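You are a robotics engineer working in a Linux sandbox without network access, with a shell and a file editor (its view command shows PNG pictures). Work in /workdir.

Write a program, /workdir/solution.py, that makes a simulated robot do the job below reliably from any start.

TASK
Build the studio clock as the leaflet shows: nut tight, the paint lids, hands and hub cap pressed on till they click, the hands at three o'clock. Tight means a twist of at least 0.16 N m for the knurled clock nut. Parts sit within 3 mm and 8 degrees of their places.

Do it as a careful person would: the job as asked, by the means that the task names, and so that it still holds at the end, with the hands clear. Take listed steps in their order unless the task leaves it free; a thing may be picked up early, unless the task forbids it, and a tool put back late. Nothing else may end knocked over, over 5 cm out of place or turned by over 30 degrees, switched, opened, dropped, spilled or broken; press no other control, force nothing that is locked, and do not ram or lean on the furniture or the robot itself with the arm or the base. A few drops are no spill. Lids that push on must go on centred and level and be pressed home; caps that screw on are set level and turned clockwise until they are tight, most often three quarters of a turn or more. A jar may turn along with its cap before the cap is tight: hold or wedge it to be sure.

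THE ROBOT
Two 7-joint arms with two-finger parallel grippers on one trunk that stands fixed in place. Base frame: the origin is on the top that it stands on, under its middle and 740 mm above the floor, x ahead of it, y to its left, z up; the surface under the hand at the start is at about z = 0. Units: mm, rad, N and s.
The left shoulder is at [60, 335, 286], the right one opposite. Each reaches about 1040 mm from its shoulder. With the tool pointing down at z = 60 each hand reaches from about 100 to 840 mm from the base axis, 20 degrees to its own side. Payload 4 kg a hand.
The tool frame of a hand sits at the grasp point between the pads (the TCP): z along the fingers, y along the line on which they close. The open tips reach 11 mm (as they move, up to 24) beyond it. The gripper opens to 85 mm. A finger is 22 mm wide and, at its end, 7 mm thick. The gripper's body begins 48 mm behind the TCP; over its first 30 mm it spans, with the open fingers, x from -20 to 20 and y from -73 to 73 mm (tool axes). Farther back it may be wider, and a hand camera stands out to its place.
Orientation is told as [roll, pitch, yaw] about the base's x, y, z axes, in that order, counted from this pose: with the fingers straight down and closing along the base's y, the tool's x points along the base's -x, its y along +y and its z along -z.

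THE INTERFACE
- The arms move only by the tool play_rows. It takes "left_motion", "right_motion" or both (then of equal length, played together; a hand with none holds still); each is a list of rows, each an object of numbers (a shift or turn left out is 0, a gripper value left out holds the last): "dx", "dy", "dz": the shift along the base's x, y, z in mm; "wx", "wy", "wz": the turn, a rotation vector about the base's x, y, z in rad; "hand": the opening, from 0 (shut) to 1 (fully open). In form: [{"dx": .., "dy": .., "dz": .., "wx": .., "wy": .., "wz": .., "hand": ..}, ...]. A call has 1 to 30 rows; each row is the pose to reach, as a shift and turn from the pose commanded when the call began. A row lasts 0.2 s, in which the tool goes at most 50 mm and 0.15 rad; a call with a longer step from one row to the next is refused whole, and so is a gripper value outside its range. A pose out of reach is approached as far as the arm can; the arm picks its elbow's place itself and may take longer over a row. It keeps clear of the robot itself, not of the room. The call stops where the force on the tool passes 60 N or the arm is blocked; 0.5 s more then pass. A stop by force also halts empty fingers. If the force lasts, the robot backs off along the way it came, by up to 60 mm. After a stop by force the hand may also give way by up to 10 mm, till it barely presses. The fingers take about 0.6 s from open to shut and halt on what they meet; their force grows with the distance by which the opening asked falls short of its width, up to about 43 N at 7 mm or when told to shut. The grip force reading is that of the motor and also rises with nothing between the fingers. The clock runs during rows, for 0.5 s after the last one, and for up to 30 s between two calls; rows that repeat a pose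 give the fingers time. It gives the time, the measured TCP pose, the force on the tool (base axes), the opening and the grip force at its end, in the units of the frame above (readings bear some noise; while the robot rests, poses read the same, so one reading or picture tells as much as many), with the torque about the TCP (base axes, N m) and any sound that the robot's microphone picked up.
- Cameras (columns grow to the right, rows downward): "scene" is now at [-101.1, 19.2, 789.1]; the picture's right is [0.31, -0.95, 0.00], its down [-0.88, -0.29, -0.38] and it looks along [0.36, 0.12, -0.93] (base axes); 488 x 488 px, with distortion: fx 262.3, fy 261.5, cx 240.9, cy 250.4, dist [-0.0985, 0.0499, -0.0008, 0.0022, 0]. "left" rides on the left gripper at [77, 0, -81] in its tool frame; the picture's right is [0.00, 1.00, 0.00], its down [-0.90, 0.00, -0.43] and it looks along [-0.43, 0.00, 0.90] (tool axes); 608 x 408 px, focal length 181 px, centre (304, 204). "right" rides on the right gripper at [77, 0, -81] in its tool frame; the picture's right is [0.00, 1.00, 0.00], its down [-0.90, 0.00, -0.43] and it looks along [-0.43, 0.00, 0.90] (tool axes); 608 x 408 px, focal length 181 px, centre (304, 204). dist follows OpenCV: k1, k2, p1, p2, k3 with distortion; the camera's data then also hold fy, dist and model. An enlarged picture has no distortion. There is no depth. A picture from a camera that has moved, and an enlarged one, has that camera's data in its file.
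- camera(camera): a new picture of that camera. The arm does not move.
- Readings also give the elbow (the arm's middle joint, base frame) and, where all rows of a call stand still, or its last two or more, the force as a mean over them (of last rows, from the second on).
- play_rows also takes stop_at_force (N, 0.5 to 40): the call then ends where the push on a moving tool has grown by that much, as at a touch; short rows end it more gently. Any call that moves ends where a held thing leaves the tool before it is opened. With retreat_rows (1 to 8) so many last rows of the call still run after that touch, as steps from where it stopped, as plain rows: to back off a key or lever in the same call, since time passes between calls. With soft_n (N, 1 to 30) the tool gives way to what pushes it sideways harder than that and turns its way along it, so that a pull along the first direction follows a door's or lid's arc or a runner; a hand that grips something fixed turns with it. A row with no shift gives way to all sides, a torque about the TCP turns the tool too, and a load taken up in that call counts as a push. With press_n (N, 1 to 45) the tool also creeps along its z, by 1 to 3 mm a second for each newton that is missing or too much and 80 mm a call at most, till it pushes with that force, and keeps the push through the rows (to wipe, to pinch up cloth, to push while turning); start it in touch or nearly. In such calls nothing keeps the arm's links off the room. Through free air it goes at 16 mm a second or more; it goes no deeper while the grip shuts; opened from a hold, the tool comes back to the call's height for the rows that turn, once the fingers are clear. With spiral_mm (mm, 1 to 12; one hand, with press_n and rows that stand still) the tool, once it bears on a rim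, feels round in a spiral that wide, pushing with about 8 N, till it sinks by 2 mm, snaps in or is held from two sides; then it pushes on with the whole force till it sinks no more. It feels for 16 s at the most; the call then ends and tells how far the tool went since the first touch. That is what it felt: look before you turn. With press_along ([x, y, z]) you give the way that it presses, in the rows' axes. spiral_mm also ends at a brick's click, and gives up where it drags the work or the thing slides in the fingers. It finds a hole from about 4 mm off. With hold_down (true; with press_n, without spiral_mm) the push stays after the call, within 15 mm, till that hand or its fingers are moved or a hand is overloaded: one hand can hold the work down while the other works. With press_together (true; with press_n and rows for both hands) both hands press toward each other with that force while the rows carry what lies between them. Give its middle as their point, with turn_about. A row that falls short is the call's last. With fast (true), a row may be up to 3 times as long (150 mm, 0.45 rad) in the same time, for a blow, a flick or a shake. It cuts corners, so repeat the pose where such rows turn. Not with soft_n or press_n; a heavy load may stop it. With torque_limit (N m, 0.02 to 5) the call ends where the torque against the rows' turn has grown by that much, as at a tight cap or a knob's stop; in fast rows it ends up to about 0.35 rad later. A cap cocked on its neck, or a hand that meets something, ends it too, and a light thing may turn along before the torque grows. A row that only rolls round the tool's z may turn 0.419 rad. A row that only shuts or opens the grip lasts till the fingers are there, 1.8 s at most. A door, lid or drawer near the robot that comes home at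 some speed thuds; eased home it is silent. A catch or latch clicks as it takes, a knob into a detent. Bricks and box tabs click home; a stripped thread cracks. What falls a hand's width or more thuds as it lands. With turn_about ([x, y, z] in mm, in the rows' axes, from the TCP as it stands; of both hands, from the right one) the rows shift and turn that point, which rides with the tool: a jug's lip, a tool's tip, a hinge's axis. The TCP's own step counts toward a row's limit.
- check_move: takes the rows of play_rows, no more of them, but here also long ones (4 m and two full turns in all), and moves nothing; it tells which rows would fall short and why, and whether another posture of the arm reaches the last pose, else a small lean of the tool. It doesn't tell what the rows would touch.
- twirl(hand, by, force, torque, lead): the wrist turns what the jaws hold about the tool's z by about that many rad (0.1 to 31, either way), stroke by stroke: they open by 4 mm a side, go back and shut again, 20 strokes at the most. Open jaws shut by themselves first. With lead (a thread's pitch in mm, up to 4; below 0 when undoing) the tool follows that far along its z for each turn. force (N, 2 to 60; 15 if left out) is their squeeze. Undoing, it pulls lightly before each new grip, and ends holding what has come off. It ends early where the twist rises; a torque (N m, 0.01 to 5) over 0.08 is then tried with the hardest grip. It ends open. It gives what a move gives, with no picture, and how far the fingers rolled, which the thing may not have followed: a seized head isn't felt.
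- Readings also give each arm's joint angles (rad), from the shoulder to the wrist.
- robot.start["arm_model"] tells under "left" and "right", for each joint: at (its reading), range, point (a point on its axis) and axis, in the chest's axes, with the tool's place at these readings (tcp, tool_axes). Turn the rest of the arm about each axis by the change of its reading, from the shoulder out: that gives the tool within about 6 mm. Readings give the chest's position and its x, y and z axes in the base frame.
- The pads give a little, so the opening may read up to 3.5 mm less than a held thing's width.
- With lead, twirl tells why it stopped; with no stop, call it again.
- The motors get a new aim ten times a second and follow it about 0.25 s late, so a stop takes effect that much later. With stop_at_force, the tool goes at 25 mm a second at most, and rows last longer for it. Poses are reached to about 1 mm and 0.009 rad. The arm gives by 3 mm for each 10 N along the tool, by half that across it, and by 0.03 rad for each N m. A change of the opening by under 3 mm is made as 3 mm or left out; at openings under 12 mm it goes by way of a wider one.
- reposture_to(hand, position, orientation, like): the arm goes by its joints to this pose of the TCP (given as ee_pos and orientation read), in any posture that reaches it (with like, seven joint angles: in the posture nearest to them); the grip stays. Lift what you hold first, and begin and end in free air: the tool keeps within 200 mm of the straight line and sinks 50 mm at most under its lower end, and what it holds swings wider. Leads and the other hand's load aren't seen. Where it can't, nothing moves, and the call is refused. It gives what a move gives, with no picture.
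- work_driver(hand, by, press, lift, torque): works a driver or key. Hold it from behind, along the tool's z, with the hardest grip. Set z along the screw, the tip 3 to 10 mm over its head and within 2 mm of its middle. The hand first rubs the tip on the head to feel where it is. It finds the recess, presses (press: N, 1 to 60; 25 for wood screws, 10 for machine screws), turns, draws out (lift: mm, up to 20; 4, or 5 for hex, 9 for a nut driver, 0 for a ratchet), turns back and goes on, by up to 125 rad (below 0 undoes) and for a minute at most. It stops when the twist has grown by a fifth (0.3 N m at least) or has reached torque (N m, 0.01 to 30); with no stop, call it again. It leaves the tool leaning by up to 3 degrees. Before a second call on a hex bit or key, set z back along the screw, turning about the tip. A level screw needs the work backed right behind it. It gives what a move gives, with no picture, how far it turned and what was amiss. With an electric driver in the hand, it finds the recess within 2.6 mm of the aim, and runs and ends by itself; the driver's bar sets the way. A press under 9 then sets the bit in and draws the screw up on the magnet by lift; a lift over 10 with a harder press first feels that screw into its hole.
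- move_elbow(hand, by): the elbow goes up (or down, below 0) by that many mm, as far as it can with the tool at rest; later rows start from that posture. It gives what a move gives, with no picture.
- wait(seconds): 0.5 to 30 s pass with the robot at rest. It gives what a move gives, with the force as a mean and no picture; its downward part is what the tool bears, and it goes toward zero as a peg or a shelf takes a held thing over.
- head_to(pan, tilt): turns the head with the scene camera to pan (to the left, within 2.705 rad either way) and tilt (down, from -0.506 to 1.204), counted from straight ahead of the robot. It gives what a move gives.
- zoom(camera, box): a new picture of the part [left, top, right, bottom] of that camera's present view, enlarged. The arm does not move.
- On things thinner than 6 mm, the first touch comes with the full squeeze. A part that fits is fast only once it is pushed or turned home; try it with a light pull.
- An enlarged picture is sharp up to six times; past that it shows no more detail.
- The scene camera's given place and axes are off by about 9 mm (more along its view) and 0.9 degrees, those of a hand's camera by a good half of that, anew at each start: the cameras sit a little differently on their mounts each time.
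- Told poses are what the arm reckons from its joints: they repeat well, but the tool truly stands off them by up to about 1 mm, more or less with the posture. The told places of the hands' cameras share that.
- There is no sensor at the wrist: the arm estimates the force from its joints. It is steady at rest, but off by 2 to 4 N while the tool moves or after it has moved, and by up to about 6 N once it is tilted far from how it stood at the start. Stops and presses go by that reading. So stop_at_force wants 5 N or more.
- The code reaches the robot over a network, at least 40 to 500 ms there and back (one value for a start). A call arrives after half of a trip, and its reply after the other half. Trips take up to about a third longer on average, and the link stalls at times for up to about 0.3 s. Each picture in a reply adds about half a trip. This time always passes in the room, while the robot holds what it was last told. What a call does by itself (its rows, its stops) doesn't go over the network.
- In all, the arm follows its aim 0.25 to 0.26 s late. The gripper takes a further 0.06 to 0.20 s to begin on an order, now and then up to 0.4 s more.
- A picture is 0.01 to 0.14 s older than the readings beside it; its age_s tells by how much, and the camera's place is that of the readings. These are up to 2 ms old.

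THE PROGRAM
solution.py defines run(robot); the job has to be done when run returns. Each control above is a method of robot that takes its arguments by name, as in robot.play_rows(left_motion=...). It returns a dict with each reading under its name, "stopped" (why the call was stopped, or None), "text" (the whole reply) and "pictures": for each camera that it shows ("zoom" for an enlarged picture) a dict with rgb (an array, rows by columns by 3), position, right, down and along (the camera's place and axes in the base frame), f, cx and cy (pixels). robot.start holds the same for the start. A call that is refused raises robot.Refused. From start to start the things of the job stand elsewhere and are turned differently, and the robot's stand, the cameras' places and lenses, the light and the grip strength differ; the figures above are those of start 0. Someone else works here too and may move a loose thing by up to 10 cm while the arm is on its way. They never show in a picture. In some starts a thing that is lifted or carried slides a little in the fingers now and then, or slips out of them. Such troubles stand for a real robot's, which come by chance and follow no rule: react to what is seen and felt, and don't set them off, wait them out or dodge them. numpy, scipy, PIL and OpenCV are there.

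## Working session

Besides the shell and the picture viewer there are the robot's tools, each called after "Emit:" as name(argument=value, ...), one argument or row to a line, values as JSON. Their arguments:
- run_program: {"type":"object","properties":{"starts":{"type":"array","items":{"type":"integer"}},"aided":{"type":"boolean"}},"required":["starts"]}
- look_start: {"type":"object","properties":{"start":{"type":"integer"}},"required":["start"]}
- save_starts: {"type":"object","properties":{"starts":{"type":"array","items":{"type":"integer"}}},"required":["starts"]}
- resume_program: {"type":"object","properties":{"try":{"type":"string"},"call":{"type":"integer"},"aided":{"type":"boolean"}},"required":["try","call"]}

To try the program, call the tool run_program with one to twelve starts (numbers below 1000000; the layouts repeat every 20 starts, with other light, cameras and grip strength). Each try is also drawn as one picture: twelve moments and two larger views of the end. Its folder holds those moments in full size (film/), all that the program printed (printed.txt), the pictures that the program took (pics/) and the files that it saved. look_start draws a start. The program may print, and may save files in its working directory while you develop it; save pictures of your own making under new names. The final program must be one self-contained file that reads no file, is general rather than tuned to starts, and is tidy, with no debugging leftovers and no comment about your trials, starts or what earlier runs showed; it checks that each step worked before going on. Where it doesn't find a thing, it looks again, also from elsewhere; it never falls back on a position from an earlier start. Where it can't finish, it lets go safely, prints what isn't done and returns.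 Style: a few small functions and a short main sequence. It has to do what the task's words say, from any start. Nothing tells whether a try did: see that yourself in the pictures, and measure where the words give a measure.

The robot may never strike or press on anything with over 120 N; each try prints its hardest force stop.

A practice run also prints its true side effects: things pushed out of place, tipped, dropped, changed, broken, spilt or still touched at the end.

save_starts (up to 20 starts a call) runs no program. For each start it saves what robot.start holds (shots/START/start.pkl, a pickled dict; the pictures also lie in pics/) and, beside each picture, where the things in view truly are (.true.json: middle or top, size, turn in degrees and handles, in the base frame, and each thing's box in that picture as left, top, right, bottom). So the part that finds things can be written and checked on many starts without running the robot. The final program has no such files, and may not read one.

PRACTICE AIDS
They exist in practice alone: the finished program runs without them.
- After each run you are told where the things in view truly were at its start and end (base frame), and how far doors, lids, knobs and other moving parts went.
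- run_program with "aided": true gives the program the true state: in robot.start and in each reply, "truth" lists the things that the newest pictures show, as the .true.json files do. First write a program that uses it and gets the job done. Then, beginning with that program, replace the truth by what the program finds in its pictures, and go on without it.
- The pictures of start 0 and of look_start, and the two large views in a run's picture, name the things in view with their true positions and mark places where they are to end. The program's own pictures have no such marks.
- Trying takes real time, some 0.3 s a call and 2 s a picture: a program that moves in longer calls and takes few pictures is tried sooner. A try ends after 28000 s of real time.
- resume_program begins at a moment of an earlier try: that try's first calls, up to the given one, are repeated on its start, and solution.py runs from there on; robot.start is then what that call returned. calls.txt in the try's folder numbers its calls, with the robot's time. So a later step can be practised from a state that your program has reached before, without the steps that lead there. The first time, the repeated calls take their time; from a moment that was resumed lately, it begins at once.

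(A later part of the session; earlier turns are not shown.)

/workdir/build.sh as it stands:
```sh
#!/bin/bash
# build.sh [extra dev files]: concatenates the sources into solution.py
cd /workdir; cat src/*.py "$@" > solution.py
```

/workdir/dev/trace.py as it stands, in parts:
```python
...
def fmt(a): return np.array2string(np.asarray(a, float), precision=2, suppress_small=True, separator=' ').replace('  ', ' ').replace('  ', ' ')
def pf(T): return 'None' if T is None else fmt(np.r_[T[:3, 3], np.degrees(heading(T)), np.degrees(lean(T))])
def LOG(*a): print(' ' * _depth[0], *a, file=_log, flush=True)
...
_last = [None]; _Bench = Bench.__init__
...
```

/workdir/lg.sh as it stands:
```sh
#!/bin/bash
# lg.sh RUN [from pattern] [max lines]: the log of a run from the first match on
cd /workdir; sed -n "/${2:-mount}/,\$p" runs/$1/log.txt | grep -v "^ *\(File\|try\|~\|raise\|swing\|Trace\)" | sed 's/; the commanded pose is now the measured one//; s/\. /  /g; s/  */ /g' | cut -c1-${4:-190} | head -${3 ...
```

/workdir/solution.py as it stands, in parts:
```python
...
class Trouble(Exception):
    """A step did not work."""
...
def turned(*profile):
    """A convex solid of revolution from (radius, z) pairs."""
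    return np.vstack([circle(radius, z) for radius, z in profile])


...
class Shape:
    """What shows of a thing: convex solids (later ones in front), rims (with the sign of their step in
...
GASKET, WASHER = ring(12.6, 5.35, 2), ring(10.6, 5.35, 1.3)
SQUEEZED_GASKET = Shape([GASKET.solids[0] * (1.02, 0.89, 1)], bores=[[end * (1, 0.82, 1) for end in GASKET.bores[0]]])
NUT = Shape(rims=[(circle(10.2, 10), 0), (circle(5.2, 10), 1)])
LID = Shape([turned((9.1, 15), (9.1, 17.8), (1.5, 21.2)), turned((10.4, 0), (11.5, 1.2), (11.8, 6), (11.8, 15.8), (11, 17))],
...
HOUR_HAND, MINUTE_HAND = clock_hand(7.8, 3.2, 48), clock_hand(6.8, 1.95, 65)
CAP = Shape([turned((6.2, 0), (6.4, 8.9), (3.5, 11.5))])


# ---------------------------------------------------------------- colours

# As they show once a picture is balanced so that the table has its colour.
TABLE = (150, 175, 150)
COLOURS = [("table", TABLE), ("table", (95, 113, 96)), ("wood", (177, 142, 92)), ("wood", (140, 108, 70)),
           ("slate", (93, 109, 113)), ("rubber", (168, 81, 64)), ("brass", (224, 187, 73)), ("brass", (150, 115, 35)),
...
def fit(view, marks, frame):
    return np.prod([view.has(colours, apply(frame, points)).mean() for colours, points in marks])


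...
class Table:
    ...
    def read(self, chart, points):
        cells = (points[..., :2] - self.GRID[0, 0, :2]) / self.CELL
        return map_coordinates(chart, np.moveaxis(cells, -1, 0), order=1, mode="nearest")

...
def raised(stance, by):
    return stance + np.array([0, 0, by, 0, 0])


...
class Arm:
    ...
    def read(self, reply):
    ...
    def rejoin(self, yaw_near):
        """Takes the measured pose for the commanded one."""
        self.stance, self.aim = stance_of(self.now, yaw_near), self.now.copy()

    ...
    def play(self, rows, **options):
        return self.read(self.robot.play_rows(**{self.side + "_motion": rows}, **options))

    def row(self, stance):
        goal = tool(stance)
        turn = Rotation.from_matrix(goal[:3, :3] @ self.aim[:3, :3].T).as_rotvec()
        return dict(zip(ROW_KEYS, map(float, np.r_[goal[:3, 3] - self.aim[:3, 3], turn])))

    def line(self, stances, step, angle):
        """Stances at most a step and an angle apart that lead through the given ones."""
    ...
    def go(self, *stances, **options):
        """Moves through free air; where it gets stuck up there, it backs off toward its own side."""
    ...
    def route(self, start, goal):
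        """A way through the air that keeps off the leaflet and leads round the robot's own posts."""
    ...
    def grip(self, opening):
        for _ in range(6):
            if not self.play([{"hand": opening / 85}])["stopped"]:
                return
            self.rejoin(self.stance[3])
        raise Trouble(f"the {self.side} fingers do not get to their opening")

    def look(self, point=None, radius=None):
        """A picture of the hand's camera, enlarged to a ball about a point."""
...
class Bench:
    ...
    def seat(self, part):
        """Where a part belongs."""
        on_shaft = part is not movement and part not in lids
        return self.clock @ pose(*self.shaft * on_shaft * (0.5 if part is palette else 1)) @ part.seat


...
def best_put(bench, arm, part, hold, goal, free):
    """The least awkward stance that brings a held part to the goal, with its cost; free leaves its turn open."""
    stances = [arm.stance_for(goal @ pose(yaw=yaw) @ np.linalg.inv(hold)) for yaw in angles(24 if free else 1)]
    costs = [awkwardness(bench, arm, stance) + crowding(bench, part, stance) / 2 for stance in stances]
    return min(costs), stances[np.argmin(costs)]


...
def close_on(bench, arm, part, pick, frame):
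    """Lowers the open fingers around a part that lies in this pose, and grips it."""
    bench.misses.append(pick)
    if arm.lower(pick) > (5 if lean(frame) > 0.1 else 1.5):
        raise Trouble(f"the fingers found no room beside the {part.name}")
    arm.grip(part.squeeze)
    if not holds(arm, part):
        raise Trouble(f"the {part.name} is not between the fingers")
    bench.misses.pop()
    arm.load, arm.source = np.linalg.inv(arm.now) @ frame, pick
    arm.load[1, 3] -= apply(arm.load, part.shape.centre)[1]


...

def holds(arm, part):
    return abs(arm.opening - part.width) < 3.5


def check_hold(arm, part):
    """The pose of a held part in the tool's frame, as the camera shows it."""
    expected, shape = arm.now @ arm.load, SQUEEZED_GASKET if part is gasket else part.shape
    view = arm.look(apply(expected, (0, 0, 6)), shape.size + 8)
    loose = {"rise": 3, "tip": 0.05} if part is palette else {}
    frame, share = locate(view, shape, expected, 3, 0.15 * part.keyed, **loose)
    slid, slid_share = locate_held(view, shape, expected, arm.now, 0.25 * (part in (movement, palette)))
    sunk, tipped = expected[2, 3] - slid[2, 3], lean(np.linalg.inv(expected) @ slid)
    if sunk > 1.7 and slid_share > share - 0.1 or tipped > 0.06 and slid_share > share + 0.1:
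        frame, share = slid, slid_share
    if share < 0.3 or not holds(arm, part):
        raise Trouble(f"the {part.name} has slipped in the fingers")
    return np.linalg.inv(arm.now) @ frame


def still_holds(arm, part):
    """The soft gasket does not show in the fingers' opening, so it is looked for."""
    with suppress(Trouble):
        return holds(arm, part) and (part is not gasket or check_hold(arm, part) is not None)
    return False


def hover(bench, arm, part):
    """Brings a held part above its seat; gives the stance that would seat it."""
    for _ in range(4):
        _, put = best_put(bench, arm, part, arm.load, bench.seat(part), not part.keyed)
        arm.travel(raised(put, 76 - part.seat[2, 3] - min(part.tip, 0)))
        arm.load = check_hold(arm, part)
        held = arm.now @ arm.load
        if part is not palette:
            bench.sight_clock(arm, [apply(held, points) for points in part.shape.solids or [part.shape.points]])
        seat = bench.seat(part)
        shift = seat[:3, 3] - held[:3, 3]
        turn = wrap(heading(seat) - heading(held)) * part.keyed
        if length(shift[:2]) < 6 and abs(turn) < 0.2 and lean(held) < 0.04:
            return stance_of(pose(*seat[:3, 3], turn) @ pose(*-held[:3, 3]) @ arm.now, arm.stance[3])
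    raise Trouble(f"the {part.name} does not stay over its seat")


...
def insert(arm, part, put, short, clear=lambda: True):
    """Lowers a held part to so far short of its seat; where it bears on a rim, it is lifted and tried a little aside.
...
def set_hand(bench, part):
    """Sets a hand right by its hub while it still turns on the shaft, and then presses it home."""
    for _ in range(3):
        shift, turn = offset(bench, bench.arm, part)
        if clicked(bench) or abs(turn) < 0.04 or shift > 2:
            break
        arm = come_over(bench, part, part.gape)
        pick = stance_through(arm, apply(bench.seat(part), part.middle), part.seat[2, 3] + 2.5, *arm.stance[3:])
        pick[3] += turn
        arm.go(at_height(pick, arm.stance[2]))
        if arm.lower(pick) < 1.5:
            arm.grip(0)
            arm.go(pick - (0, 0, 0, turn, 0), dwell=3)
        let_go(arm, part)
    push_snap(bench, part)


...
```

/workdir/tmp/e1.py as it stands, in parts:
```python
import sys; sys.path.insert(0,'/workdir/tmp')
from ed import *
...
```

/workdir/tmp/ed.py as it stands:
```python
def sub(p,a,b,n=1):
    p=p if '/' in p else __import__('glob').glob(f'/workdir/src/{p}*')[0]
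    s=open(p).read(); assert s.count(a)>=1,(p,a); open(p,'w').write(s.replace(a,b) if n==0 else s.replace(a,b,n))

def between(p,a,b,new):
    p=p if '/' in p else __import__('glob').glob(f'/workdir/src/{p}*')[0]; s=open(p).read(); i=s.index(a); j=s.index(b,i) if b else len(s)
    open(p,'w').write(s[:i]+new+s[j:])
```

```bash
cd /workdir && cat > tmp/e2.py <<'E'
import sys; sys.path.insert(0,'/workdir/tmp')
from ed import *
sub('15','''SQUEEZED_GASKET = Shape([GASKET.solids[0] * (1.02, 0.89, 1)], bores=[[end * (1, 0.82, 1) for end in GASKET.bores[0]]])
''','')
sub('15','''CAP = Shape([turned((6.2, 0), (6.4, 8.9), (3.5, 11.5))])
''','''CAP = Shape([turned((6.2, 0), (6.4, 8.9), (3.5, 11.5))])


def squeezed_gasket(opening):
    squash = max(0, 1 - opening / 25.2)
    return Shape([GASKET.solids[0] * (1 + 0.2 * squash, 1 - squash, 1)],
                 bores=[[end * (1, 1 - 1.65 * squash, 1) for end in GASKET.bores[0]]])
''')
sub('60','''    arm.grip(part.squeeze)
    if not holds(arm, part):
''','''    for _ in range(3):
        arm.grip(part.squeeze)
        if holds(arm, part, 2.5):
            break
    else:
''')
sub('60','''def holds(arm, part):
    return abs(arm.opening - part.width) < 3.5
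''','''def holds(arm, part, slack=3.5):
    return abs(arm.opening - part.width) < slack
''')
sub('60','''    expected, shape = arm.now @ arm.load, SQUEEZED_GASKET if part is gasket else part.shape
''','''    expected, shape = arm.now @ arm.load, squeezed_gasket(arm.opening) if part is gasket else part.shape
''')
between('60','''    with suppress(Trouble):
        return holds''','''
def hover''','''    held = arm.now @ arm.load
    return fit(arm.look(held[:3, 3], 30), part.marks[:1], held) > 0.4 if part is gasket else holds(arm, part)

''')
E
python3 tmp/e2.py; grep -h "grip 0 ->\|grip 18 ->" runs/0{59,60,63,68}_*/log.txt | sed 's/.* o//' | cut -d' ' -f1 | awk '{printf "%.0f\n",$1}' | sort -n | uniq -c | tr '\n' ';'; echo; python3 - <<'E'
import json,glob
print(open(sorted(glob.glob('/workdir/shots/*/pics/*scene.true.json'))[0]).read()[:900])
E
cat > dev/drop.py <<'E'

# ======== drop experiment
import random
_truth = {}
_look = Arm.look
def _lk(self, *a, **k):
    v = _look(self, *a, **k)
    t = _last[0].get('truth') or []
    for th in (t.values() if isinstance(t, dict) else t):
        for x in (th if isinstance(th, list) else [th]):
            if isinstance(x, dict): _truth[x.get('name')] = (_calls[0], x.get('middle'), x.get('size'))
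    return v
Arm.look = _lk
_dropped = set(); _hover = hover; _rng = random.Random()
DROP = lambda part: 0.5 if part in lids else 0.7 if part is cap else 0.25 if part in (nut, movement, *hands) else 0
def hover(B, A, part):
    if not _dropped: _rng.seed(int(B.clock[0, 3] * 1000)); _dropped.add(None)
    if part not in _dropped and _rng.random() < DROP(part):
        _dropped.add(part)
        _, put = best_put(B, A, part, A.load, B.seat(part), not part.keyed)
        way = A.line(A.route(A.stance, raised(put, 52)), 40, 0.125)
        k = _rng.randrange(2, max(3, len(way) - 1))
        A.go(*way[:max(k - 3, 2)]) if k > 5 else None
        rest = way[max(k - 3, 2):k + 2] if k > 5 else way[:k + 2]
        rows = [A.row(s) for s in rest]; rows[max(len(rows) - 4, min(2, len(rows) - 1))]['hand'] = (A.opening + 7) / 85
        A.play(rows); A.rejoin(rest[-1][3]); A.grip(0) if A.stance[2] > 70 else None
        LOG('DROP', part.name, fmt(A.stance)); raise Trouble('drop')
    _dropped.add(part)
    return _hover(B, A, part)
_m5 = mount
def _tr(part): return [(n, v) for n, v in _truth.items() if n and part.name.split()[0].replace('hour', 'short').replace('minute', 'long') in n.split()]
def mount(B, part):
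    try: _m5(B, part)
    except Trouble as e:
        LOG('GAVE UP', part.name, _tr(part), pf(B.clock)); print('GAVE UP', part.name)
        if part not in lids: raise
        B.built.append(part); B.seen.pop(part, None)
_lf = look_for
def look_for(B, part):
    try: _lf(B, part)
    finally: LOG('TRUTH', _tr(part))
_print = print
def print(*a, **k):
    if 'file' in k or str(a[0]).startswith(('GAVE', 'built', 'CRASH', 'Stopped', 'The ')): _print(*a, **k)
E
./build.sh dev/trace.py dev/drop.py; python3 -c "import ast;ast.parse(open('solution.py').read())"
```

```text
      3 0;      1 12;     46 13;     45 14;     42 16;    235 21;    212 22;    142 23;    437 24;    102 56;     48 66;
{"time_s": 0.0, "things": [{"name": "clock back", "centre": [269.0, 181.0, 15.0], "size": [201.0, 201.0, 30.0], "yaw": 96.0, "tilt": 0, "foot_top_z": [0.0, 30.0], "box": [199, 203, 258, 257]}, {"name": "clock movement", "centre": [465.0, -249.0, 31.0], "size": [56.0, 67.0, 62.0], "yaw": -164.0, "tilt": 0, "foot_top_z": [0.0, 62.0], "box": [351, 206, 373, 222]}, {"name": "rubber gasket", "centre": [240.0, -10.0, 17.0], "size": [27.0, 27.0, 2.0], "yaw": -90.0, "tilt": 0, "foot_top_z": [16.0, 18.0], "box": [278, 248, 286, 256]}, {"name": "wooden palette", "centre": [317.0, 469.0, 34.0], "size": [288.0, 215.0, 8.0], "yaw": 17.0, "tilt": 0, "foot_top_z": [30.0, 38.0], "box": [127, 161, 188, 229]}, {"name": "brass washer", "centre": [290.0, -10.0, 17.0], "size": [23.0, 23.0, 2.0], "yaw": -90.0, "tilt": 0, "foot_top_z": [16.0, 18.0], "box": [283, 235, 289, 241]}, {"name": "knurled clock nut", "
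```

```bash
cd /workdir && sed -i "s/(_calls\[0\], x.get('middle'), x.get('size'))/(_calls[0], x.get('centre'), x.get('tilt'), x.get('foot_top_z'))/" dev/drop.py && ./build.sh dev/trace.py dev/drop.py
```

```text
(no output)
```

Emit:
run_program(
  starts=[0,1,2,5,8,11,14,17],
  aided=true,
)

```text
start 0: the program ran to its end; ended at 1880 s after 960 calls; force stops 0; side effects: none; picture: runs/069_start0/film.png
truly, at the start (base frame, mm): clock back middle [269.0, 181.0, 15.0], turned 96.0 degrees; clock movement middle [465.0, -249.0, 31.0], turned -164.0 degrees; rubber gasket middle [240.0, -10.0, 17.0], turned -90.0 degrees; wooden palette middle [317.0, 469.0, 34.0], turned 17.0 degrees; brass washer middle [290.0, -10.0, 17.0], turned -90.0 degrees; knurled clock nut middle [331.0, 14.0, 13.0], turned 11.0 degrees; yellow paint lid middle [146.0, 33.0, 11.0], turned -41.0 degrees; orange paint lid middle [179.0, -164.0, 11.0], turned 160.0 degrees; red paint lid middle [356.0, -208.0, 11.0], turned 40.0 degrees; pink paint lid middle [365.0, -90.0, 11.0], turned -104.0 degrees; purple paint lid middle [206.0, -248.0, 11.0], turned -165.0 degrees; blue paint lid middle [347.0, -157.0, 11.0], turned -76.0 degrees; teal paint lid middle [191.0, 27.0, 11.0], turned -101.0 degrees; green paint lid middle [416.0, -96.0, 11.0], turned -118.0 degrees; brown paint lid middle [217.0, -116.0, 11.0], turned -62.0 degrees; black paint lid middle [417.0, -161.0, 11.0], turned -83.0 degrees
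truly, at the end (base frame, mm): clock back middle [268.0, 176.0, 15.0], turned 6.0 degrees; wooden palette middle [232.0, 173.0, 26.0], turned 7.0 degrees; yellow paint lid middle [259.0, 256.0, 36.0], turned -6.0 degrees; orange paint lid middle [300.0, 250.0, 36.0], turned 176.0 degrees; red paint lid middle [332.0, 224.0, 36.0], turned 48.0 degrees; pink paint lid middle [348.0, 186.0, 36.0], turned -52.0 degrees; purple paint lid middle [342.0, 145.0, 36.0], turned 119.0 degrees; blue paint lid middle [316.0, 112.0, 36.0], turned -129.0 degrees; teal paint lid middle [277.0, 97.0, 36.0], turned -52.0 degrees; green paint lid middle [236.0, 103.0, 36.0], turned -157.0 degrees; brown paint lid middle [204.0, 129.0, 36.0], turned 27.0 degrees; black paint lid middle [189.0, 168.0, 36.0], turned -78.0 degrees; grey paint lid middle [195.0, 209.0, 36.0], turned -154.0 degrees; white paint lid middle [221.0, 241.0, 36.0], turned -163.0 degrees; short clock hand middle [281.0, 178.0, 48.0], turned 7.0 degrees; long clock hand middle [332.0, 59.0, 3.0], turned -114.0 degrees
GAVE UP minute hand
Stopped: the fingers found no room beside the minute hand. Not fitted: minute hand, hub cap
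built 18 cpu 158

start 1: the program ran to its end; ended at 2540 s after 1232 calls; force stops 0; side effects: none; picture: runs/069_start1/film.png
truly, at the start (base frame, mm): clock back middle [228.0, 162.0, 15.0], turned -10.0 degrees; clock movement middle [531.0, -337.0, 31.0], turned 68.0 degrees; rubber gasket middle [228.0, -40.0, 17.0], turned -93.0 degrees; wooden palette middle [316.0, 457.0, 34.0], turned 12.0 degrees; brass washer middle [278.0, -42.0, 17.0], turned -93.0 degrees; knurled clock nut middle [327.0, -18.0, 13.0], turned -137.0 degrees; yellow paint lid middle [133.0, -38.0, 11.0], turned -134.0 degrees; orange paint lid middle [125.0, -282.0, 11.0], turned -86.0 degrees; red paint lid middle [328.0, -272.0, 11.0], turned -77.0 degrees; pink paint lid middle [364.0, -131.0, 11.0], turned -86.0 degrees; purple paint lid middle [275.0, -359.0, 11.0], turned -26.0 degrees; blue paint lid middle [325.0, -200.0, 11.0], turned 141.0 degrees; teal paint lid middle [248.0, -131.0, 11.0], turned -104.0 degrees; green paint lid middle [478.0, -155.0, 11.0], turned -84.0 degrees; brown paint lid middle [186.0, -275.0, 11.0], turned 160.0 degrees; black paint lid middle [371.0, -226.0, 11.0], turned -95.0 degrees
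truly, at the end (base frame, mm): clock back middle [231.0, 160.0, 15.0], turned 3.0 degrees; clock movement middle [231.0, 164.0, 35.0], turned 3.0 degrees; wooden palette middle [195.0, 157.0, 26.0], turned 3.0 degrees; brass washer middle [231.0, 159.0, 31.0], turned -163.0 degrees; knurled clock nut middle [231.0, 159.0, 36.0], turned 178.0 degrees; yellow paint lid middle [228.0, 239.0, 36.0], turned 19.0 degrees; orange paint lid middle [268.0, 230.0, 36.0], turned -141.0 degrees; red paint lid middle [299.0, 202.0, 36.0], turned -69.0 degrees; pink paint lid middle [311.0, 163.0, 36.0], turned -54.0 degrees; purple paint lid middle [302.0, 122.0, 36.0], turned 36.0 degrees; blue paint lid middle [274.0, 92.0, 36.0], turned 86.0 degrees; teal paint lid middle [235.0, 79.0, 36.0], turned -101.0 degrees; green paint lid middle [195.0, 88.0, 36.0], turned -111.0 degrees; brown paint lid middle [164.0, 116.0, 36.0], turned 88.0 degrees; black paint lid middle [151.0, 155.0, 36.0], turned -131.0 degrees; grey paint lid middle [160.0, 196.0, 36.0], turned -109.0 degrees
GAVE UP hour hand
Stopped: the hour hand does not go home. Not fitted: hour hand, minute hand, hub cap
built 17 cpu 206

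start 2: the program ran to its end; ended at 2111 s after 1110 calls; force stops 0; side effects: none; picture: runs/069_start2/film.png
truly, at the start (base frame, mm): clock back middle [290.0, 256.0, 15.0], turned 140.0 degrees; clock movement middle [569.0, -76.0, 31.0], turned -99.0 degrees; rubber gasket middle [240.0, 40.0, 17.0], turned -90.0 degrees; wooden palette middle [259.0, 558.0, 34.0], turned -12.0 degrees; brass washer middle [290.0, 40.0, 17.0], turned -90.0 degrees; knurled clock nut middle [337.0, 40.0, 13.0], turned -90.0 degrees; yellow paint lid middle [220.0, -52.0, 11.0], turned -110.0 degrees; orange paint lid middle [181.0, -171.0, 11.0], turned 54.0 degrees; red paint lid middle [229.0, -106.0, 11.0], turned -160.0 degrees; pink paint lid middle [367.0, -51.0, 11.0], turned -89.0 degrees; purple paint lid middle [259.0, -177.0, 11.0], turned 125.0 degrees; blue paint lid middle [356.0, -132.0, 11.0], turned -94.0 degrees; teal paint lid middle [269.0, -39.0, 11.0], turned 31.0 degrees; green paint lid middle [462.0, -66.0, 11.0], turned -91.0 degrees; brown paint lid middle [113.0, -41.0, 11.0], turned -38.0 degrees; black paint lid middle [400.0, -124.0, 11.0], turned -54.0 degrees
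truly, at the end (base frame, mm): wooden palette middle [261.0, 231.0, 26.0], turned 35.0 degrees; brass washer middle [291.0, 251.0, 31.0], turned -152.0 degrees; knurled clock nut middle [291.0, 251.0, 36.0], turned 176.0 degrees; yellow paint lid middle [245.0, 317.0, 36.0], turned -134.0 degrees; orange paint lid middle [283.0, 331.0, 36.0], turned 115.0 degrees; red paint lid middle [324.0, 324.0, 36.0], turned -155.0 degrees; pink paint lid middle [356.0, 297.0, 36.0], turned -49.0 degrees; purple paint lid middle [370.0, 259.0, 36.0], turned 118.0 degrees; blue paint lid middle [363.0, 218.0, 36.0], turned 139.0 degrees; teal paint lid middle [337.0, 186.0, 36.0], turned -160.0 degrees; green paint lid middle [298.0, 172.0, 36.0], turned 72.0 degrees; brown paint lid middle [257.0, 179.0, 36.0], turned 132.0 degrees; black paint lid middle [225.0, 205.0, 36.0], turned -44.0 degrees; grey paint lid middle [211.0, 244.0, 36.0], turned 78.0 degrees; white paint lid middle [218.0, 285.0, 36.0], turned -97.0 degrees; short clock hand middle [301.0, 259.0, 48.0], turned 35.0 degrees
built 20 cpu 225

start 5: the program ran to its end; ended at 2930 s after 1579 calls; force stops 0; side effects: none; picture: runs/069_start5/film.png
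truly, at the start (base frame, mm): clock back middle [297.0, 248.0, 15.0], turned -64.0 degrees; clock movement middle [496.0, -143.0, 31.0], turned 103.0 degrees; rubber gasket middle [226.0, 38.0, 17.0], turned -87.0 degrees; wooden palette middle [275.0, 524.0, 34.0], turned -7.0 degrees; brass washer middle [275.0, 41.0, 17.0], turned -87.0 degrees; knurled clock nut middle [337.0, 2.0, 13.0], turned -110.0 degrees; yellow paint lid middle [110.0, 11.0, 11.0], turned 61.0 degrees; orange paint lid middle [155.0, -96.0, 11.0], turned -77.0 degrees; red paint lid middle [253.0, -46.0, 11.0], turned 73.0 degrees; pink paint lid middle [368.0, -50.0, 11.0], turned -91.0 degrees; purple paint lid middle [375.0, -201.0, 11.0], turned 38.0 degrees; blue paint lid middle [370.0, -151.0, 11.0], turned 2.0 degrees; teal paint lid middle [303.0, -50.0, 11.0], turned -99.0 degrees; green paint lid middle [414.0, -52.0, 11.0], turned -93.0 degrees; brown paint lid middle [282.0, -178.0, 11.0], turned 65.0 degrees; black paint lid middle [485.0, -78.0, 11.0], turned -96.0 degrees
truly, at the end (base frame, mm): clock back middle [298.0, 247.0, 15.0], turned 15.0 degrees; wooden palette middle [262.0, 237.0, 26.0], turned 15.0 degrees; brass washer middle [297.0, 246.0, 31.0], turned -136.0 degrees; knurled clock nut middle [298.0, 246.0, 36.0], turned -68.0 degrees; yellow paint lid middle [277.0, 323.0, 36.0], turned 16.0 degrees; orange paint lid middle [318.0, 323.0, 36.0], turned 169.0 degrees; red paint lid middle [354.0, 303.0, 36.0], turned -171.0 degrees; pink paint lid middle [375.0, 267.0, 36.0], turned -31.0 degrees; purple paint lid middle [374.0, 225.0, 36.0], turned -3.0 degrees; blue paint lid middle [354.0, 189.0, 36.0], turned 32.0 degrees; teal paint lid middle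 [318.0, 169.0, 36.0], turned -80.0 degrees; green paint lid middle [276.0, 169.0, 36.0], turned -123.0 degrees; brown paint lid middle [241.0, 190.0, 36.0], turned 50.0 degrees; black paint lid middle [220.0, 226.0, 36.0], turned -88.0 degrees; grey paint lid middle [220.0, 267.0, 36.0], turned 139.0 degrees; white paint lid middle [241.0, 303.0, 36.0], turned -16.0 degrees
built 20 cpu 430

start 8: the program ran to its end; ended at 680 s after 347 calls; force stops 0; side effects: none; picture: runs/069_start8/film.png
truly, at the start (base frame, mm): clock back middle [243.0, 162.0, 15.0], turned 27.0 degrees; clock movement middle [430.0, -307.0, 31.0], turned -45.0 degrees; rubber gasket middle [200.0, -55.0, 17.0], turned -90.0 degrees; wooden palette middle [319.0, 474.0, 34.0], turned -14.0 degrees; brass washer middle [250.0, -56.0, 17.0], turned -90.0 degrees; knurled clock nut middle [249.0, -95.0, 13.0], turned 59.0 degrees; yellow paint lid middle [187.0, -143.0, 11.0], turned -101.0 degrees; orange paint lid middle [70.0, -208.0, 11.0], turned -90.0 degrees; red paint lid middle [356.0, -283.0, 11.0], turned -83.0 degrees; pink paint lid middle [361.0, -154.0, 11.0], turned -101.0 degrees; purple paint lid middle [260.0, -233.0, 11.0], turned -95.0 degrees; blue paint lid middle [470.0, -184.0, 11.0], turned -65.0 degrees; teal paint lid middle [318.0, -142.0, 11.0], turned -98.0 degrees; green paint lid middle [420.0, -136.0, 11.0], turned -89.0 degrees; brown paint lid middle [204.0, -231.0, 11.0], turned 167.0 degrees; black paint lid middle [383.0, -230.0, 11.0], turned -80.0 degrees
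truly, at the end (base frame, mm): clock back middle [243.0, 163.0, 15.0], turned 34.0 degrees; wooden palette middle [213.0, 142.0, 26.0], turned 34.0 degrees; yellow paint lid middle [187.0, -143.0, 11.0], turned -101.0 degrees; orange paint lid middle [70.0, -208.0, 11.0], turned -90.0 degrees; red paint lid middle [356.0, -283.0, 11.0], turned -83.0 degrees; pink paint lid middle [361.0, -154.0, 11.0], turned -101.0 degrees; purple paint lid middle [260.0, -233.0, 11.0], turned -95.0 degrees; blue paint lid middle [470.0, -184.0, 11.0], turned -65.0 degrees; teal paint lid middle [318.0, -142.0, 11.0], turned -98.0 degrees; green paint lid middle [420.0, -136.0, 11.0], turned -89.0 degrees; brown paint lid middle [204.0, -231.0, 11.0], turned 167.0 degrees; black paint lid middle [383.0, -230.0, 11.0], turned -80.0 degrees; grey paint lid middle [562.0, -195.0, 11.0], turned -58.0 degrees; white paint lid middle [236.0, -174.0, 11.0], turned -168.0 degrees; short clock hand middle [314.0, -71.0, 12.0], turned 103.0 degrees; long clock hand middle [386.0, -47.0, 12.0], turned -105.0 degrees
GAVE UP nut
Stopped: no arm reaches the nut. Not fitted: nut, pink lid, red lid, orange lid, yellow lid, green lid, teal lid, blue lid, purple lid, white lid, grey lid, black lid, brown lid, hour hand, minute hand, hub cap
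built 4 cpu 131

start 11: the program ran to its end; ended at 2323 s after 1350 calls; force stops 0; side effects: none; picture: runs/069_start11/film.png
truly, at the start (base frame, mm): clock back middle [300.0, 218.0, 15.0], turned 170.0 degrees; clock movement middle [575.0, -75.0, 31.0], turned 148.0 degrees; rubber gasket middle [240.0, 40.0, 17.0], turned -90.0 degrees; wooden palette middle [252.0, 501.0, 34.0], turned 1.0 degrees; brass washer middle [290.0, 40.0, 17.0], turned -90.0 degrees; knurled clock nut middle [337.0, 8.0, 13.0], turned -114.0 degrees; yellow paint lid middle [115.0, 15.0, 11.0], turned 127.0 degrees; orange paint lid middle [267.0, -95.0, 11.0], turned -48.0 degrees; red paint lid middle [466.0, -106.0, 11.0], turned 123.0 degrees; pink paint lid middle [346.0, -52.0, 11.0], turned -86.0 degrees; purple paint lid middle [335.0, -200.0, 11.0], turned -116.0 degrees; blue paint lid middle [278.0, -153.0, 11.0], turned 89.0 degrees; teal paint lid middle [175.0, -34.0, 11.0], turned -120.0 degrees; green paint lid middle [462.0, -49.0, 11.0], turned 87.0 degrees; brown paint lid middle [192.0, -82.0, 11.0], turned -116.0 degrees; black paint lid middle [417.0, -130.0, 11.0], turned -100.0 degrees
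truly, at the end (base frame, mm): clock back middle [299.0, 218.0, 15.0], turned -101.0 degrees; wooden palette middle [305.0, 254.0, 26.0], turned -100.0 degrees; knurled clock nut middle [299.0, 218.0, 36.0], turned -111.0 degrees; yellow paint lid middle [394.0, 262.0, 42.0], turned -36.0 degrees; orange paint lid middle [360.0, 167.0, 36.0], turned -58.0 degrees; red paint lid middle [327.0, 143.0, 36.0], turned 72.0 degrees; pink paint lid middle [285.0, 139.0, 36.0], turned 40.0 degrees; purple paint lid middle [248.0, 157.0, 36.0], turned -172.0 degrees; blue paint lid middle [92.0, 102.0, 12.0], turned -170.0 degrees; teal paint lid middle [220.0, 232.0, 36.0], turned -155.0 degrees; green paint lid middle [238.0, 270.0, 36.0], turned 77.0 degrees; brown paint lid middle [272.0, 293.0, 36.0], turned 173.0 degrees; black paint lid middle [313.0, 297.0, 36.0], turned -66.0 degrees; grey paint lid middle [351.0, 280.0, 36.0], turned -115.0 degrees; white paint lid middle [374.0, 246.0, 36.0], turned -24.0 degrees; short clock hand middle [340.0, 96.0, 7.0], turned -143.0 degrees
GAVE UP yellow lid
GAVE UP blue lid
GAVE UP hour hand
Stopped: the fingers found no room beside the hour hand. Not fitted: hour hand, minute hand, hub cap
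built 17 cpu 315

start 14: the program ran to its end; ended at 2442 s after 1236 calls; force stops 0; side effects: clock brown lid on the floor; picture: runs/069_start14/film.png
truly, at the start (base frame, mm): clock back middle [333.0, 261.0, 15.0], turned -33.0 degrees; clock movement middle [554.0, -65.0, 31.0], turned 72.0 degrees; rubber gasket middle [216.0, 52.0, 17.0], turned -92.0 degrees; wooden palette middle [389.0, 578.0, 34.0], turned -6.0 degrees; brass washer middle [266.0, 50.0, 17.0], turned -92.0 degrees; knurled clock nut middle [317.0, 61.0, 13.0], turned 143.0 degrees; yellow paint lid middle [136.0, 0.0, 11.0], turned 25.0 degrees; orange paint lid middle [265.0, -260.0, 11.0], turned -22.0 degrees; red paint lid middle [275.0, -204.0, 11.0], turned 101.0 degrees; pink paint lid middle [253.0, -47.0, 11.0], turned -105.0 degrees; purple paint lid middle [325.0, -152.0, 11.0], turned -85.0 degrees; blue paint lid middle [409.0, -82.0, 11.0], turned -86.0 degrees; teal paint lid middle [319.0, -37.0, 11.0], turned -86.0 degrees; green paint lid middle [459.0, -32.0, 11.0], turned -108.0 degrees; brown paint lid middle [153.0, -68.0, 11.0], turned 39.0 degrees; black paint lid middle [359.0, -104.0, 11.0], turned -27.0 degrees
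truly, at the end (base frame, mm): clock back middle [331.0, 260.0, 15.0], turned -41.0 degrees; clock movement middle [334.0, 264.0, 35.0], turned -41.0 degrees; wooden palette middle [303.0, 284.0, 26.0], turned -41.0 degrees; knurled clock nut middle [331.0, 260.0, 36.0], turned 83.0 degrees; yellow paint lid middle [383.0, 321.0, 36.0], turned -2.0 degrees; orange paint lid middle [406.0, 287.0, 36.0], turned 27.0 degrees; red paint lid middle [409.0, 245.0, 36.0], turned 75.0 degrees; pink paint lid middle [391.0, 208.0, 36.0], turned -121.0 degrees; purple paint lid middle [357.0, 185.0, 36.0], turned 0.0 degrees; blue paint lid middle [316.0, 182.0, 36.0], turned -79.0 degrees; teal paint lid middle [278.0, 200.0, 36.0], turned -83.0 degrees; green paint lid middle [255.0, 234.0, 36.0], turned -73.0 degrees; black paint lid middle [270.0, 312.0, 36.0], turned -7.0 degrees; grey paint lid middle [304.0, 336.0, 36.0], turned 136.0 degrees; white paint lid middle [345.0, 339.0, 36.0], turned -69.0 degrees; short clock hand middle [340.0, 251.0, 48.0], turned -41.0 degrees
GAVE UP brown lid
GAVE UP hub cap
Stopped: the fingers found no room beside the hub cap. Not fitted: hub cap
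built 19 cpu 236

start 17: the program ran to its end; ended at 2712 s after 1501 calls; force stops 0; side effects: none; picture: runs/069_start17/film.png
truly, at the start (base frame, mm): clock back middle [359.0, 284.0, 15.0], turned -109.0 degrees; clock movement middle [497.0, -110.0, 31.0], turned 34.0 degrees; rubber gasket middle [214.0, 65.0, 17.0], turned -87.0 degrees; wooden palette middle [293.0, 563.0, 34.0], turned 1.0 degrees; brass washer middle [264.0, 68.0, 17.0], turned -87.0 degrees; knurled clock nut middle [321.0, 83.0, 13.0], turned -28.0 degrees; yellow paint lid middle [223.0, -30.0, 11.0], turned -103.0 degrees; orange paint lid middle [162.0, -129.0, 11.0], turned 114.0 degrees; red paint lid middle [355.0, -180.0, 11.0], turned 17.0 degrees; pink paint lid middle [353.0, -26.0, 11.0], turned -89.0 degrees; purple paint lid middle [323.0, -257.0, 11.0], turned 27.0 degrees; blue paint lid middle [340.0, -89.0, 11.0], turned -94.0 degrees; teal paint lid middle [310.0, -21.0, 11.0], turned -93.0 degrees; green paint lid middle [395.0, -42.0, 11.0], turned -72.0 degrees; brown paint lid middle [94.0, 61.0, 11.0], turned 21.0 degrees; black paint lid middle [420.0, -100.0, 11.0], turned -116.0 degrees
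truly, at the end (base frame, mm): clock back middle [357.0, 284.0, 15.0], turned -61.0 degrees; clock movement middle [360.0, 289.0, 49.0], turned -59.0 degrees; wooden palette middle [338.0, 316.0, 35.0], turned -59.0 degrees; brass washer middle [356.0, 286.0, 44.0], turned -135.0 degrees; knurled clock nut middle [356.0, 287.0, 50.0], turned -54.0 degrees; yellow paint lid middle [424.0, 328.0, 50.0], turned -56.0 degrees; orange paint lid middle [435.0, 288.0, 56.0], turned 64.0 degrees; red paint lid middle [425.0, 248.0, 60.0], turned 47.0 degrees; pink paint lid middle [396.0, 219.0, 61.0], turned -58.0 degrees; purple paint lid middle [356.0, 208.0, 59.0], turned 72.0 degrees; blue paint lid middle [316.0, 217.0, 54.0], turned -21.0 degrees; teal paint lid middle [286.0, 246.0, 49.0], turned 55.0 degrees; green paint lid middle [275.0, 286.0, 43.0], turned 154.0 degrees; brown paint lid middle [93.0, 64.0, 11.0], turned 22.0 degrees; black paint lid middle [419.0, -99.0, 11.0], turned -115.0 degrees; grey paint lid middle [365.0, -147.0, 11.0], turned 71.0 degrees
GAVE UP white lid
GAVE UP grey lid
GAVE UP black lid
GAVE UP brown lid
GAVE UP hour hand
Stopped: the clock is not where it was. Not fitted: hour hand, minute hand, hub cap
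built 17 cpu 276
```

```bash
cd /workdir; for s in 0 1 2 5 8 11 14 17; do echo "== $s"; python3 - <<E
import re
L=open('/workdir/runs/069_start$s/log.txt').read().split('\n')
cur=None
for l in L:
    m=re.match(r' *mount (.*) #(\d+)',l)
    if m:
        if cur and (cur[2] or cur[3]): print(*cur[:2],'|',cur[2],'|','; '.join(cur[3])[:230])
        cur=[m[1],m[2],'',[]]
    if 'TRUTH' in l and not cur[2]: cur[2]=re.sub(r"\.0|'|,",'',l.split("', ",1)[-1])[:46]
    if 'TROUBLE' in l: cur[3].append(l.split('TROUBLE')[1].replace('the ','').replace(cur[0],'').strip()[:22])
    if 'choose_righting' in l: cur[3].append('R')
    if 'GAVE UP' in l: cur[3].append('GAVEUP')
print(*cur[:2],'|',cur[2],'|','; '.join(cur[3])[:230])
E
done
```

```text
== 0
orange lid 358 | (399 [239 55 11] 0 [0 21]))] | drop
yellow lid 422 |  | is not where it was
purple lid 519 | (565 [194 -342 11] 0 [0 21]))] | drop
black lid 640 | (682 [291 14 19] 0 [8 29]))] | drop
brown lid 704 | (745 [261 -99 12] 90 [-2 26]))] | drop; R
minute hand 820 |   TRUTH [] | drop; is not where it was; fingers found no room ; fingers found no room ; fingers found no room ; fingers found no room ; GAVEUP
== 1
red lid 337 | (378 [321 -259 11] 0 [0 21]))] | drop
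orange lid 402 | (450 [239 133 41] 0 [30 51]))] | drop
white lid 604 |   TRUTH [] | drop; is not where it was
grey lid 732 | (779 [279 24 12] 90 [-4 28]))] | drop; R; R; R
black lid 871 | (917 [385 -196 11] 0 [0 21]))] | drop; right arm was stopped:; R
hour hand 1032 |   TRUTH [] | drop; does not go home; does not go home; does not go home; does not go home; does not go home; GAVEUP
== 2
pink lid 316 | (357 [330 198 41] 0 [30 51]))] | drop; R; R
orange lid 436 | (477 [188 -267 12] 90 [-2 26]))] | drop; R
green lid 545 | (587 [333 46 20] 90 [6 34]))] | drop; R
teal lid 627 | (669 [222 -32 11] 180 [0 21]))] | drop; R; R
blue lid 722 | (763 [276 -113 12] 90 [-4 28]))] | drop; R
purple lid 813 | (854 [297 -167 11] 0 [0 21]))] | drop
black lid 930 | (972 [320 13 19] 0 [8 29]))] | drop
hub cap 1079 |  | 
== 5
movement 53 | (105 [478 -141 31] 0 [0 62]))] | drop; left arm was stopped: 
nut 279 | (320 [307 175 35] 0 [30 40]))] | drop
red lid 485 | (526 [293 110 12] 90 [-4 28]))] | drop; R
orange lid 567 | (608 [316 324 36] 152 [19 53]))] | drop; R; R; R; R; R; R; R; R; R; R; R; R; R; R; R; R; R; R; left arm was stopped: ; R; R; R
yellow lid 996 | (1038 [277 324 36] 0 [25 46]))] | 
purple lid 1100 | (1141 [294 -226 11] 0 [0 21]))] | drop
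white lid 1166 |   TRUTH [] | drop; R; R
grey lid 1269 | (1316 [366 -107 12] 90 [-5 29]))] | drop; R
black lid 1355 | (1401 [335 -104 11] 0 [0 21]))] | drop
hub cap 1527 |  | R
== 8
movement 53 | (96 [428 -307 31] 0 [0 62]))] | drop
nut 219 | (260 [224 16 11] 90 [-4 25]))] | drop; is not where it was; is not where it was; no arm reaches; no arm reaches; no arm reaches; GAVEUP
== 11
pink lid 317 | (358 [329 -174 12] 90 [-3 27]))] | drop; R; R; R
red lid 431 | (473 [249 -55 11] 0 [0 21]))] | drop; is not where it was
yellow lid 567 | (612 [397 263 42] 90 [26 57]))] | drop; is not where it was; is not where it was; is not where it was; is not where it was; fingers found no room ; GAVEUP
teal lid 827 | (874 [114 159 11] 0 [0 21]))] | drop
blue lid 897 | (940 [247 106 12] 90 [-2 26]))] | drop; R; fingers found no room ; R; fingers found no room ; R; fingers found no room ; R; fingers found no room ; R; fingers found no room ; GAVEUP
purple lid 1002 | (1045 [185 125 12] 90 [-4 28]))] | drop; R
white lid 1090 |   TRUTH [] | drop
hour hand 1241 |   TRUTH [] | drop; fingers found no room ; fingers found no room ; fingers found no room ; fingers found no room ; fingers found no room ; GAVEUP
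== 14
pink lid 326 | (367 [333 212 41] 180 [30 51]))] | drop; R; R
blue lid 540 |  | is not where it was
purple lid 573 | (616 [212 168 11] 180 [0 21]))] | drop; R; R
white lid 673 |   TRUTH [] | drop; R
brown lid 807 | (854 [144 637 -729] 180 [-740 -719]))] | drop; is not where it was; is not where it was; is not where it was; is not where it was; is not where it was; GAVEUP
hub cap 1123 |   TRUTH [] | drop; fingers found no room ; fingers found no room ; fingers found no room ; fingers found no room ; fingers found no room ; GAVEUP
== 17
nut 175 | (215 [321 85 13] 0 [8 18]))] | drop
orange lid 397 | (439 [287 48 19] 0 [8 29]))] | drop
green lid 498 | (545 [274 138 12] 90 [-2 26]))] | drop; R
teal lid 585 | (628 [290 227 42] 90 [26 58]))] | drop; R
blue lid 672 | (713 [383 -36 12] 90 [-3 27]))] | drop; R
white lid 787 |   TRUTH [] | drop; clock is not where it ; is not where it was; clock is not where it ; clock is not where it ; clock is not where it ; GAVEUP
grey lid 896 | (917 [365 -147 11] 0 [0 21]))] | drop; clock is not where it ; clock is not where it ; clock is not where it ; clock is not where it ; clock is not where it ; GAVEUP
black lid 964 |  | clock is not where it ; clock is not where it ; clock is not where it ; clock is not where it ; clock is not where it ; clock is not where it ; GAVEUP
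brown lid 1106 |  | clock is not where it ; clock is not where it ; clock is not where it ; clock is not where it ; clock is not where it ; clock is not where it ; GAVEUP
hour hand 1356 |  | clock is not where it ; clock is not where it ; clock is not where it ; clock is not where it ; clock is not where it ; clock is not where it ; GAVEUP
```

```bash
cd /workdir && for a in "0:minute hand" "11:hour hand" "1:hour hand" "14:hub cap"; do s=${a%%:*}; echo "== $a"; ./lg.sh 069_start$s "mount ${a##*:}" 300 150 | sed -n '/DROP/,$p' | grep -v "seek_clock\|sight_clock\|find_clock\|bring\|take \|stance_over\|recover\|look_for\|TRUTH\|survey #" | head -17; done
```

```text
== 0:minute hand
 DROP minute hand [329.89 84.14 96.86 3.4 -0 ]
 !! TROUBLE drop
 loc offset v214 s0.38 [267.69 171.62 52.5 88.89 0 ] d [-0.03 -5.04 0 ] -8.1
 offset [ 5.04 -0.14]
 sits False
 survey hub 0.68[ 486 -100.] minute 0.29[187 165.] wall 720.0
 choose 1.1 right [187.15 164.91 9.87 0.44 0 ] [267.72 176.67 54.2 -1.45 0 ] final True 
 refind False 0.29 [ 187.15 164.91 8.17 -155.04 0 ]
 refind False 0.29 [ 187.15 164.91 8.17 -155.04 0 ]
 !! TROUBLE the minute hand is not where it was
 loc offset v218 s0.34 [267.68 171.56 52.54 105.35 0 ] d [-0.11 -4.83 0 ] 8.4
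 offset [4.83 0.15]
 sits False
 survey hub 0.70[ 486 -100.] minute 0.24[350 53.] wall 720.0
 choose 0.3 right [350.26 52.72 9.7 -0.81 0 ] [267.78 176.39 54.24 -1.45 0 ] final True 
 refind True 0.64 [350.82 50.87 7.59 155.84 0 ]
 choose 0.1 right [350.82 50.87 9.29 -0.42 0 ] [267.78 176.39 54.24 -1.45 0 ] final True 
== 11:hour hand
 DROP hour hand [313.02 190.24 95.67 -1.73 -0 ]
 !! TROUBLE drop
 loc offset v271 s0.20 [ 296.07 212.66 43.8 -107.12 0 ] d [-2.61 -4.44 0 ] -6.6
 offset [ inf -0.11]
 sits False
 survey minute 0.93[430 62.] hour 0.88[349 101.] hub 0.62[411 -71.] wall 720.0
 choose 0.5 right [349.33 101.26 9.17 -2.55 0 ] [298.68 217.1 45.5 -1.75 0 ] final True 
 refind True 0.94 [ 349.87 103.31 7.74 -143.08 0 ]
 choose 0.2 right [349.87 103.31 9.44 -2.5 0 ] [298.68 217.1 45.5 -1.75 0 ] final True 
 loc measure v272 s0.64 [ 350.87 103.86 3.09 -143.15 0 ] d [ 1.01 0.55 -4.65] -0.1
 crossing [350.07 103.4 1.27]
 lower 25.6 [350.31 102.87 28.58 -2.5 0 ] F[-1.4 -1.5 2.9] o28.9 stopped in row 3 (right hand): touch
 !! TROUBLE the fingers found no room beside the hour hand
 grip 33 -> [350.6 103.29 28.58 -2.5 0 ] F[-1.1 -0.6 2.5] o32.9 
 choose 5.1 right [349.97 103.18 2.97 -2.5 -0.1 ] [298.64 216.89 45.5 -1.75 -0.1 ] final True 
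 refind True 0.93 [ 350.06 103.59 3.11 -143.16 0 ]
 choose 5.1 right [349.88 103.45 4.81 -2.5 -0.1 ] [298.64 216.89 45.5 -1.75 -0.1 ] final True 
== 1:hour hand
 DROP hour hand [329.83 -33.93 90.27 1.17 -0 ]
 !! TROUBLE drop
 loc offset v227 s0.22 [225.52 161.48 43.95 -2.39 0 ] d [-5.06 2.01 0 ] -5.5
 offset [ inf -0.1]
 sits False
 survey hour 0.91[354 -46.] hub 0.68[ 514 -119.] minute 0.62[421 -26.] wall 720.0
 choose 0.3 right [354.49 -46.39 9.17 -1.73 0 ] [230.58 159.47 45.65 -3.09 0 ] final True 
 refind True 0.81 [353.24 -46.04 6.48 79.78 0 ]
 choose 0.3 right [353.24 -46.04 8.18 -1.75 0 ] [230.58 159.47 45.65 -3.09 0 ] final True 
 loc measure v228 s0.71 [353.99 -46.44 7.87 80.13 0 ] d [ 0.74 -0.4 1.4 ] 0.3
 crossing [353.6 -46.09 8.38]
 lower -0.5 [354.15 -46.51 9.6 -1.75 0 ] F[-0.4 -0.9 -0.5] o28.8 
 grip 0 -> [354.25 -46.41 9.8 -1.75 0 ] F[-0.4 -1 -0.1] o16.4 
 hover right hour hand #1084 t2247
 loc check_hold v229 s0.73 [230.5 159.36 76.38 3.73 0 ] d [-0.61 -0.11 0 ] 0.5
 held v230 s0.71 [-0.01 -0.05 -0.76] [ 0 0 -0.01]
 insert right hour hand #1087 t2252
== 14:hub cap
 DROP hub cap [328.94 259.31 114.15 2.43 -0.01]
 !! TROUBLE drop
 loc offset v261 s0.58 [329.5 252.74 60.75 -40.22 0 ] d [ 0.44 -5.7 0 ] 0.0
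 sits False
 survey hub 0.63[326 247.] wall 720.0
 choose 8.0 right [325.85 247.44 1.77 -1.57 0 ] [329.06 258.45 62.45 -1.75 0 ] final True 
 refind True 0.50 [332.22 235.66 29 0 0 ]
 choose 0.8 right [332.22 235.66 30.7 -1.57 0 ] [329.06 258.45 62.45 -1.75 0 ] final True 
 loc measure v262 s0.50 [330.76 235.36 29.62 0 0 ] d [-1.46 -0.3 0.62] 0.0
 crossing [331.46 235.88 30.66]
 tumbled v263 v264 0.76 [330.45 235.32 29.43] axis [ 0.08 -0.01 1 ]
 lower 25.0 [330.32 235.85 56.98 -1.57 0 ] F[ 0.4 -1.8 1.9] o26.0 stopped in row 3 (right hand): touch
 !! TROUBLE the fingers found no room beside the hub cap
 grip 30 -> [330.42 236.05 56.48 -1.57 0 ] F[ 0.4 0.6 -0.4] o30.0 
 choose 1.1 right [330.76 235.75 32 -2.36 0 ] [329.06 258.45 62.45 -1.75 0 ] final True 
 refind True 0.61 [330.92 235.01 29 0 0 ]
 choose 1.1 right [330.92 235.01 30.7 -2.09 0 ] [329.06 258.45 62.45 -1.75 0 ] final True 
```

```bash
cd /workdir && ./lg.sh 069_start0 "mount minute" 300 150 | grep -A4 "loc measure" | sed -n '6,12p'; ./lg.sh 069_start8 "mount nut" 300 150 | grep -A3 "loc measure" | sed -n '5,16p'; ./lg.sh 069_start11 "mount yellow" 300 150 | grep -A2 "loc measure" | sed -n '5,12p';  ./lg.sh 069_start11 "mount blue" 300 150 | grep -A4 "loc measure" | sed -n '7,20p'; ./lg.sh 069_start17 "mount white" 300 150 | sed -n '/DROP/,$p' | grep -v "seek_clock.*s0.[0-4]" | head -14
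```

```text
--
 loc measure v219 s0.65 [348.48 52.3 4.96 156.03 0 ] d [-2.33 1.43 -2.64] 0.2
 crossing [351.16 51.12 -0.4 ]
 lower 6.2 [351.46 51.92 7.48 -0.42 0 ] F[-0.4 -0.8 3 ] o27.5 stopped in row 3 (right hand): touch
 !! TROUBLE the fingers found no room beside the minute hand
 recover minute hand #919 t1804
--
 loc measure v150 s0.20 [399.81 255.36 5.29 0 0 ] d [ 2.25 -4.89 -0.07] 0.0
 crossing [397.9 260.22 14.95]
 tumbled v151 v152 -0.27 [401.03 266.04 30.7 ] axis [-0.76 -0.65 -0.01]
--
 loc measure v157 s0.23 [399.65 254.91 4.02 0 0 ] d [ 2.1 -5.46 -1.39] 0.0
 crossing [397.79 260.29 14.54]
 tumbled v158 v159 -0.21 [403.86 267.03 32.24] axis [-0.73 -0.68 -0.08]
--
 loc measure v203 s0.23 [245.87 102.18 -0.22 0 0 ] d [ 1.28 -1.64 -0.22] 0.0
 crossing [245.42 103.35 1.44]
 tumbled v204 v205 0.72 [246.14 95.18 12.04] axis [ 0 1 -0.02]
 choose_righting 2.4 right [246.16 99.81 0.6 -1.58 -0.6 ] [126.63 61.95 -1.94 -0.52 0.8 ]
 lower 20.4 [246.13 99.61 20.99 -1.58 -0.6 ] F[-2.4 -0.5 3.3] o34.8 stopped in row 3 (right hand): touch
--
 loc measure v206 s0.22 [245.63 102.67 0.45 0 0 ] d [-0.27 -1.24 0.45] 0.0
 crossing [246.01 103.74 2.65]
 tumbled v207 v208 0.70 [246 95.06 11.64] axis [ 0 1 -0.02]
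 choose_righting 2.5 right [246.02 104.97 0.6 -1.57 -0.6 ] [126.2 62.19 3.35 -0.52 0.8 ]
 lower 28.1 [246.51 105.37 28.68 -1.57 -0.6 ] F[-0.9 0.6 2.9] o35.5 stopped in row 3 (right hand): touch
--
 loc measure v209 s0.25 [246.56 103.35 2.56 0 0 ] d [ 1.74 -0.2 2.02] 0.0
 crossing [245.66 103.31 2.07]
 DROP white lid [329.49 281.83 89.78 2.8 0 ]
 !! TROUBLE drop
 recover white lid #799 t1411
 look_for white lid #800 t1411
 find_clock #800 t1411
 loc seek_clock v180 s0.91 [357.21 286.08 0.44 -61.93 0 ] d [-0.21 0.45 0.16] 0.2
 loc seek_clock v181 s0.91 [357.11 286.23 0.1 -61.94 0 ] d [-2.97 5.39 0.1 ] -1.9
 seek_clock True [357.21 286.08 0.44 -61.93 0 ]
 stance_over left [399.52 353.97 82 1.57 0 ]
 loc sight_clock v182 s0.90 [356.89 285.57 0.04 -62.04 0.11] d [-0.32 -0.5 -0.4 ] -0.1
 loc offset v183 s0.27 [398.87 348.24 24.24 -62.04 0 ] d [-0.46 -5.15 0 ] 0.0
 sits False
 survey #808 t1428
 survey black 0.84[419 -99.] brown 0.79[94 63.] hour 0.73[357 90.] grey 0.82[ 268 -193.] minute 0.69[404 100.] hub 0.64[456 -34.] white 0.50[355 300.]
```

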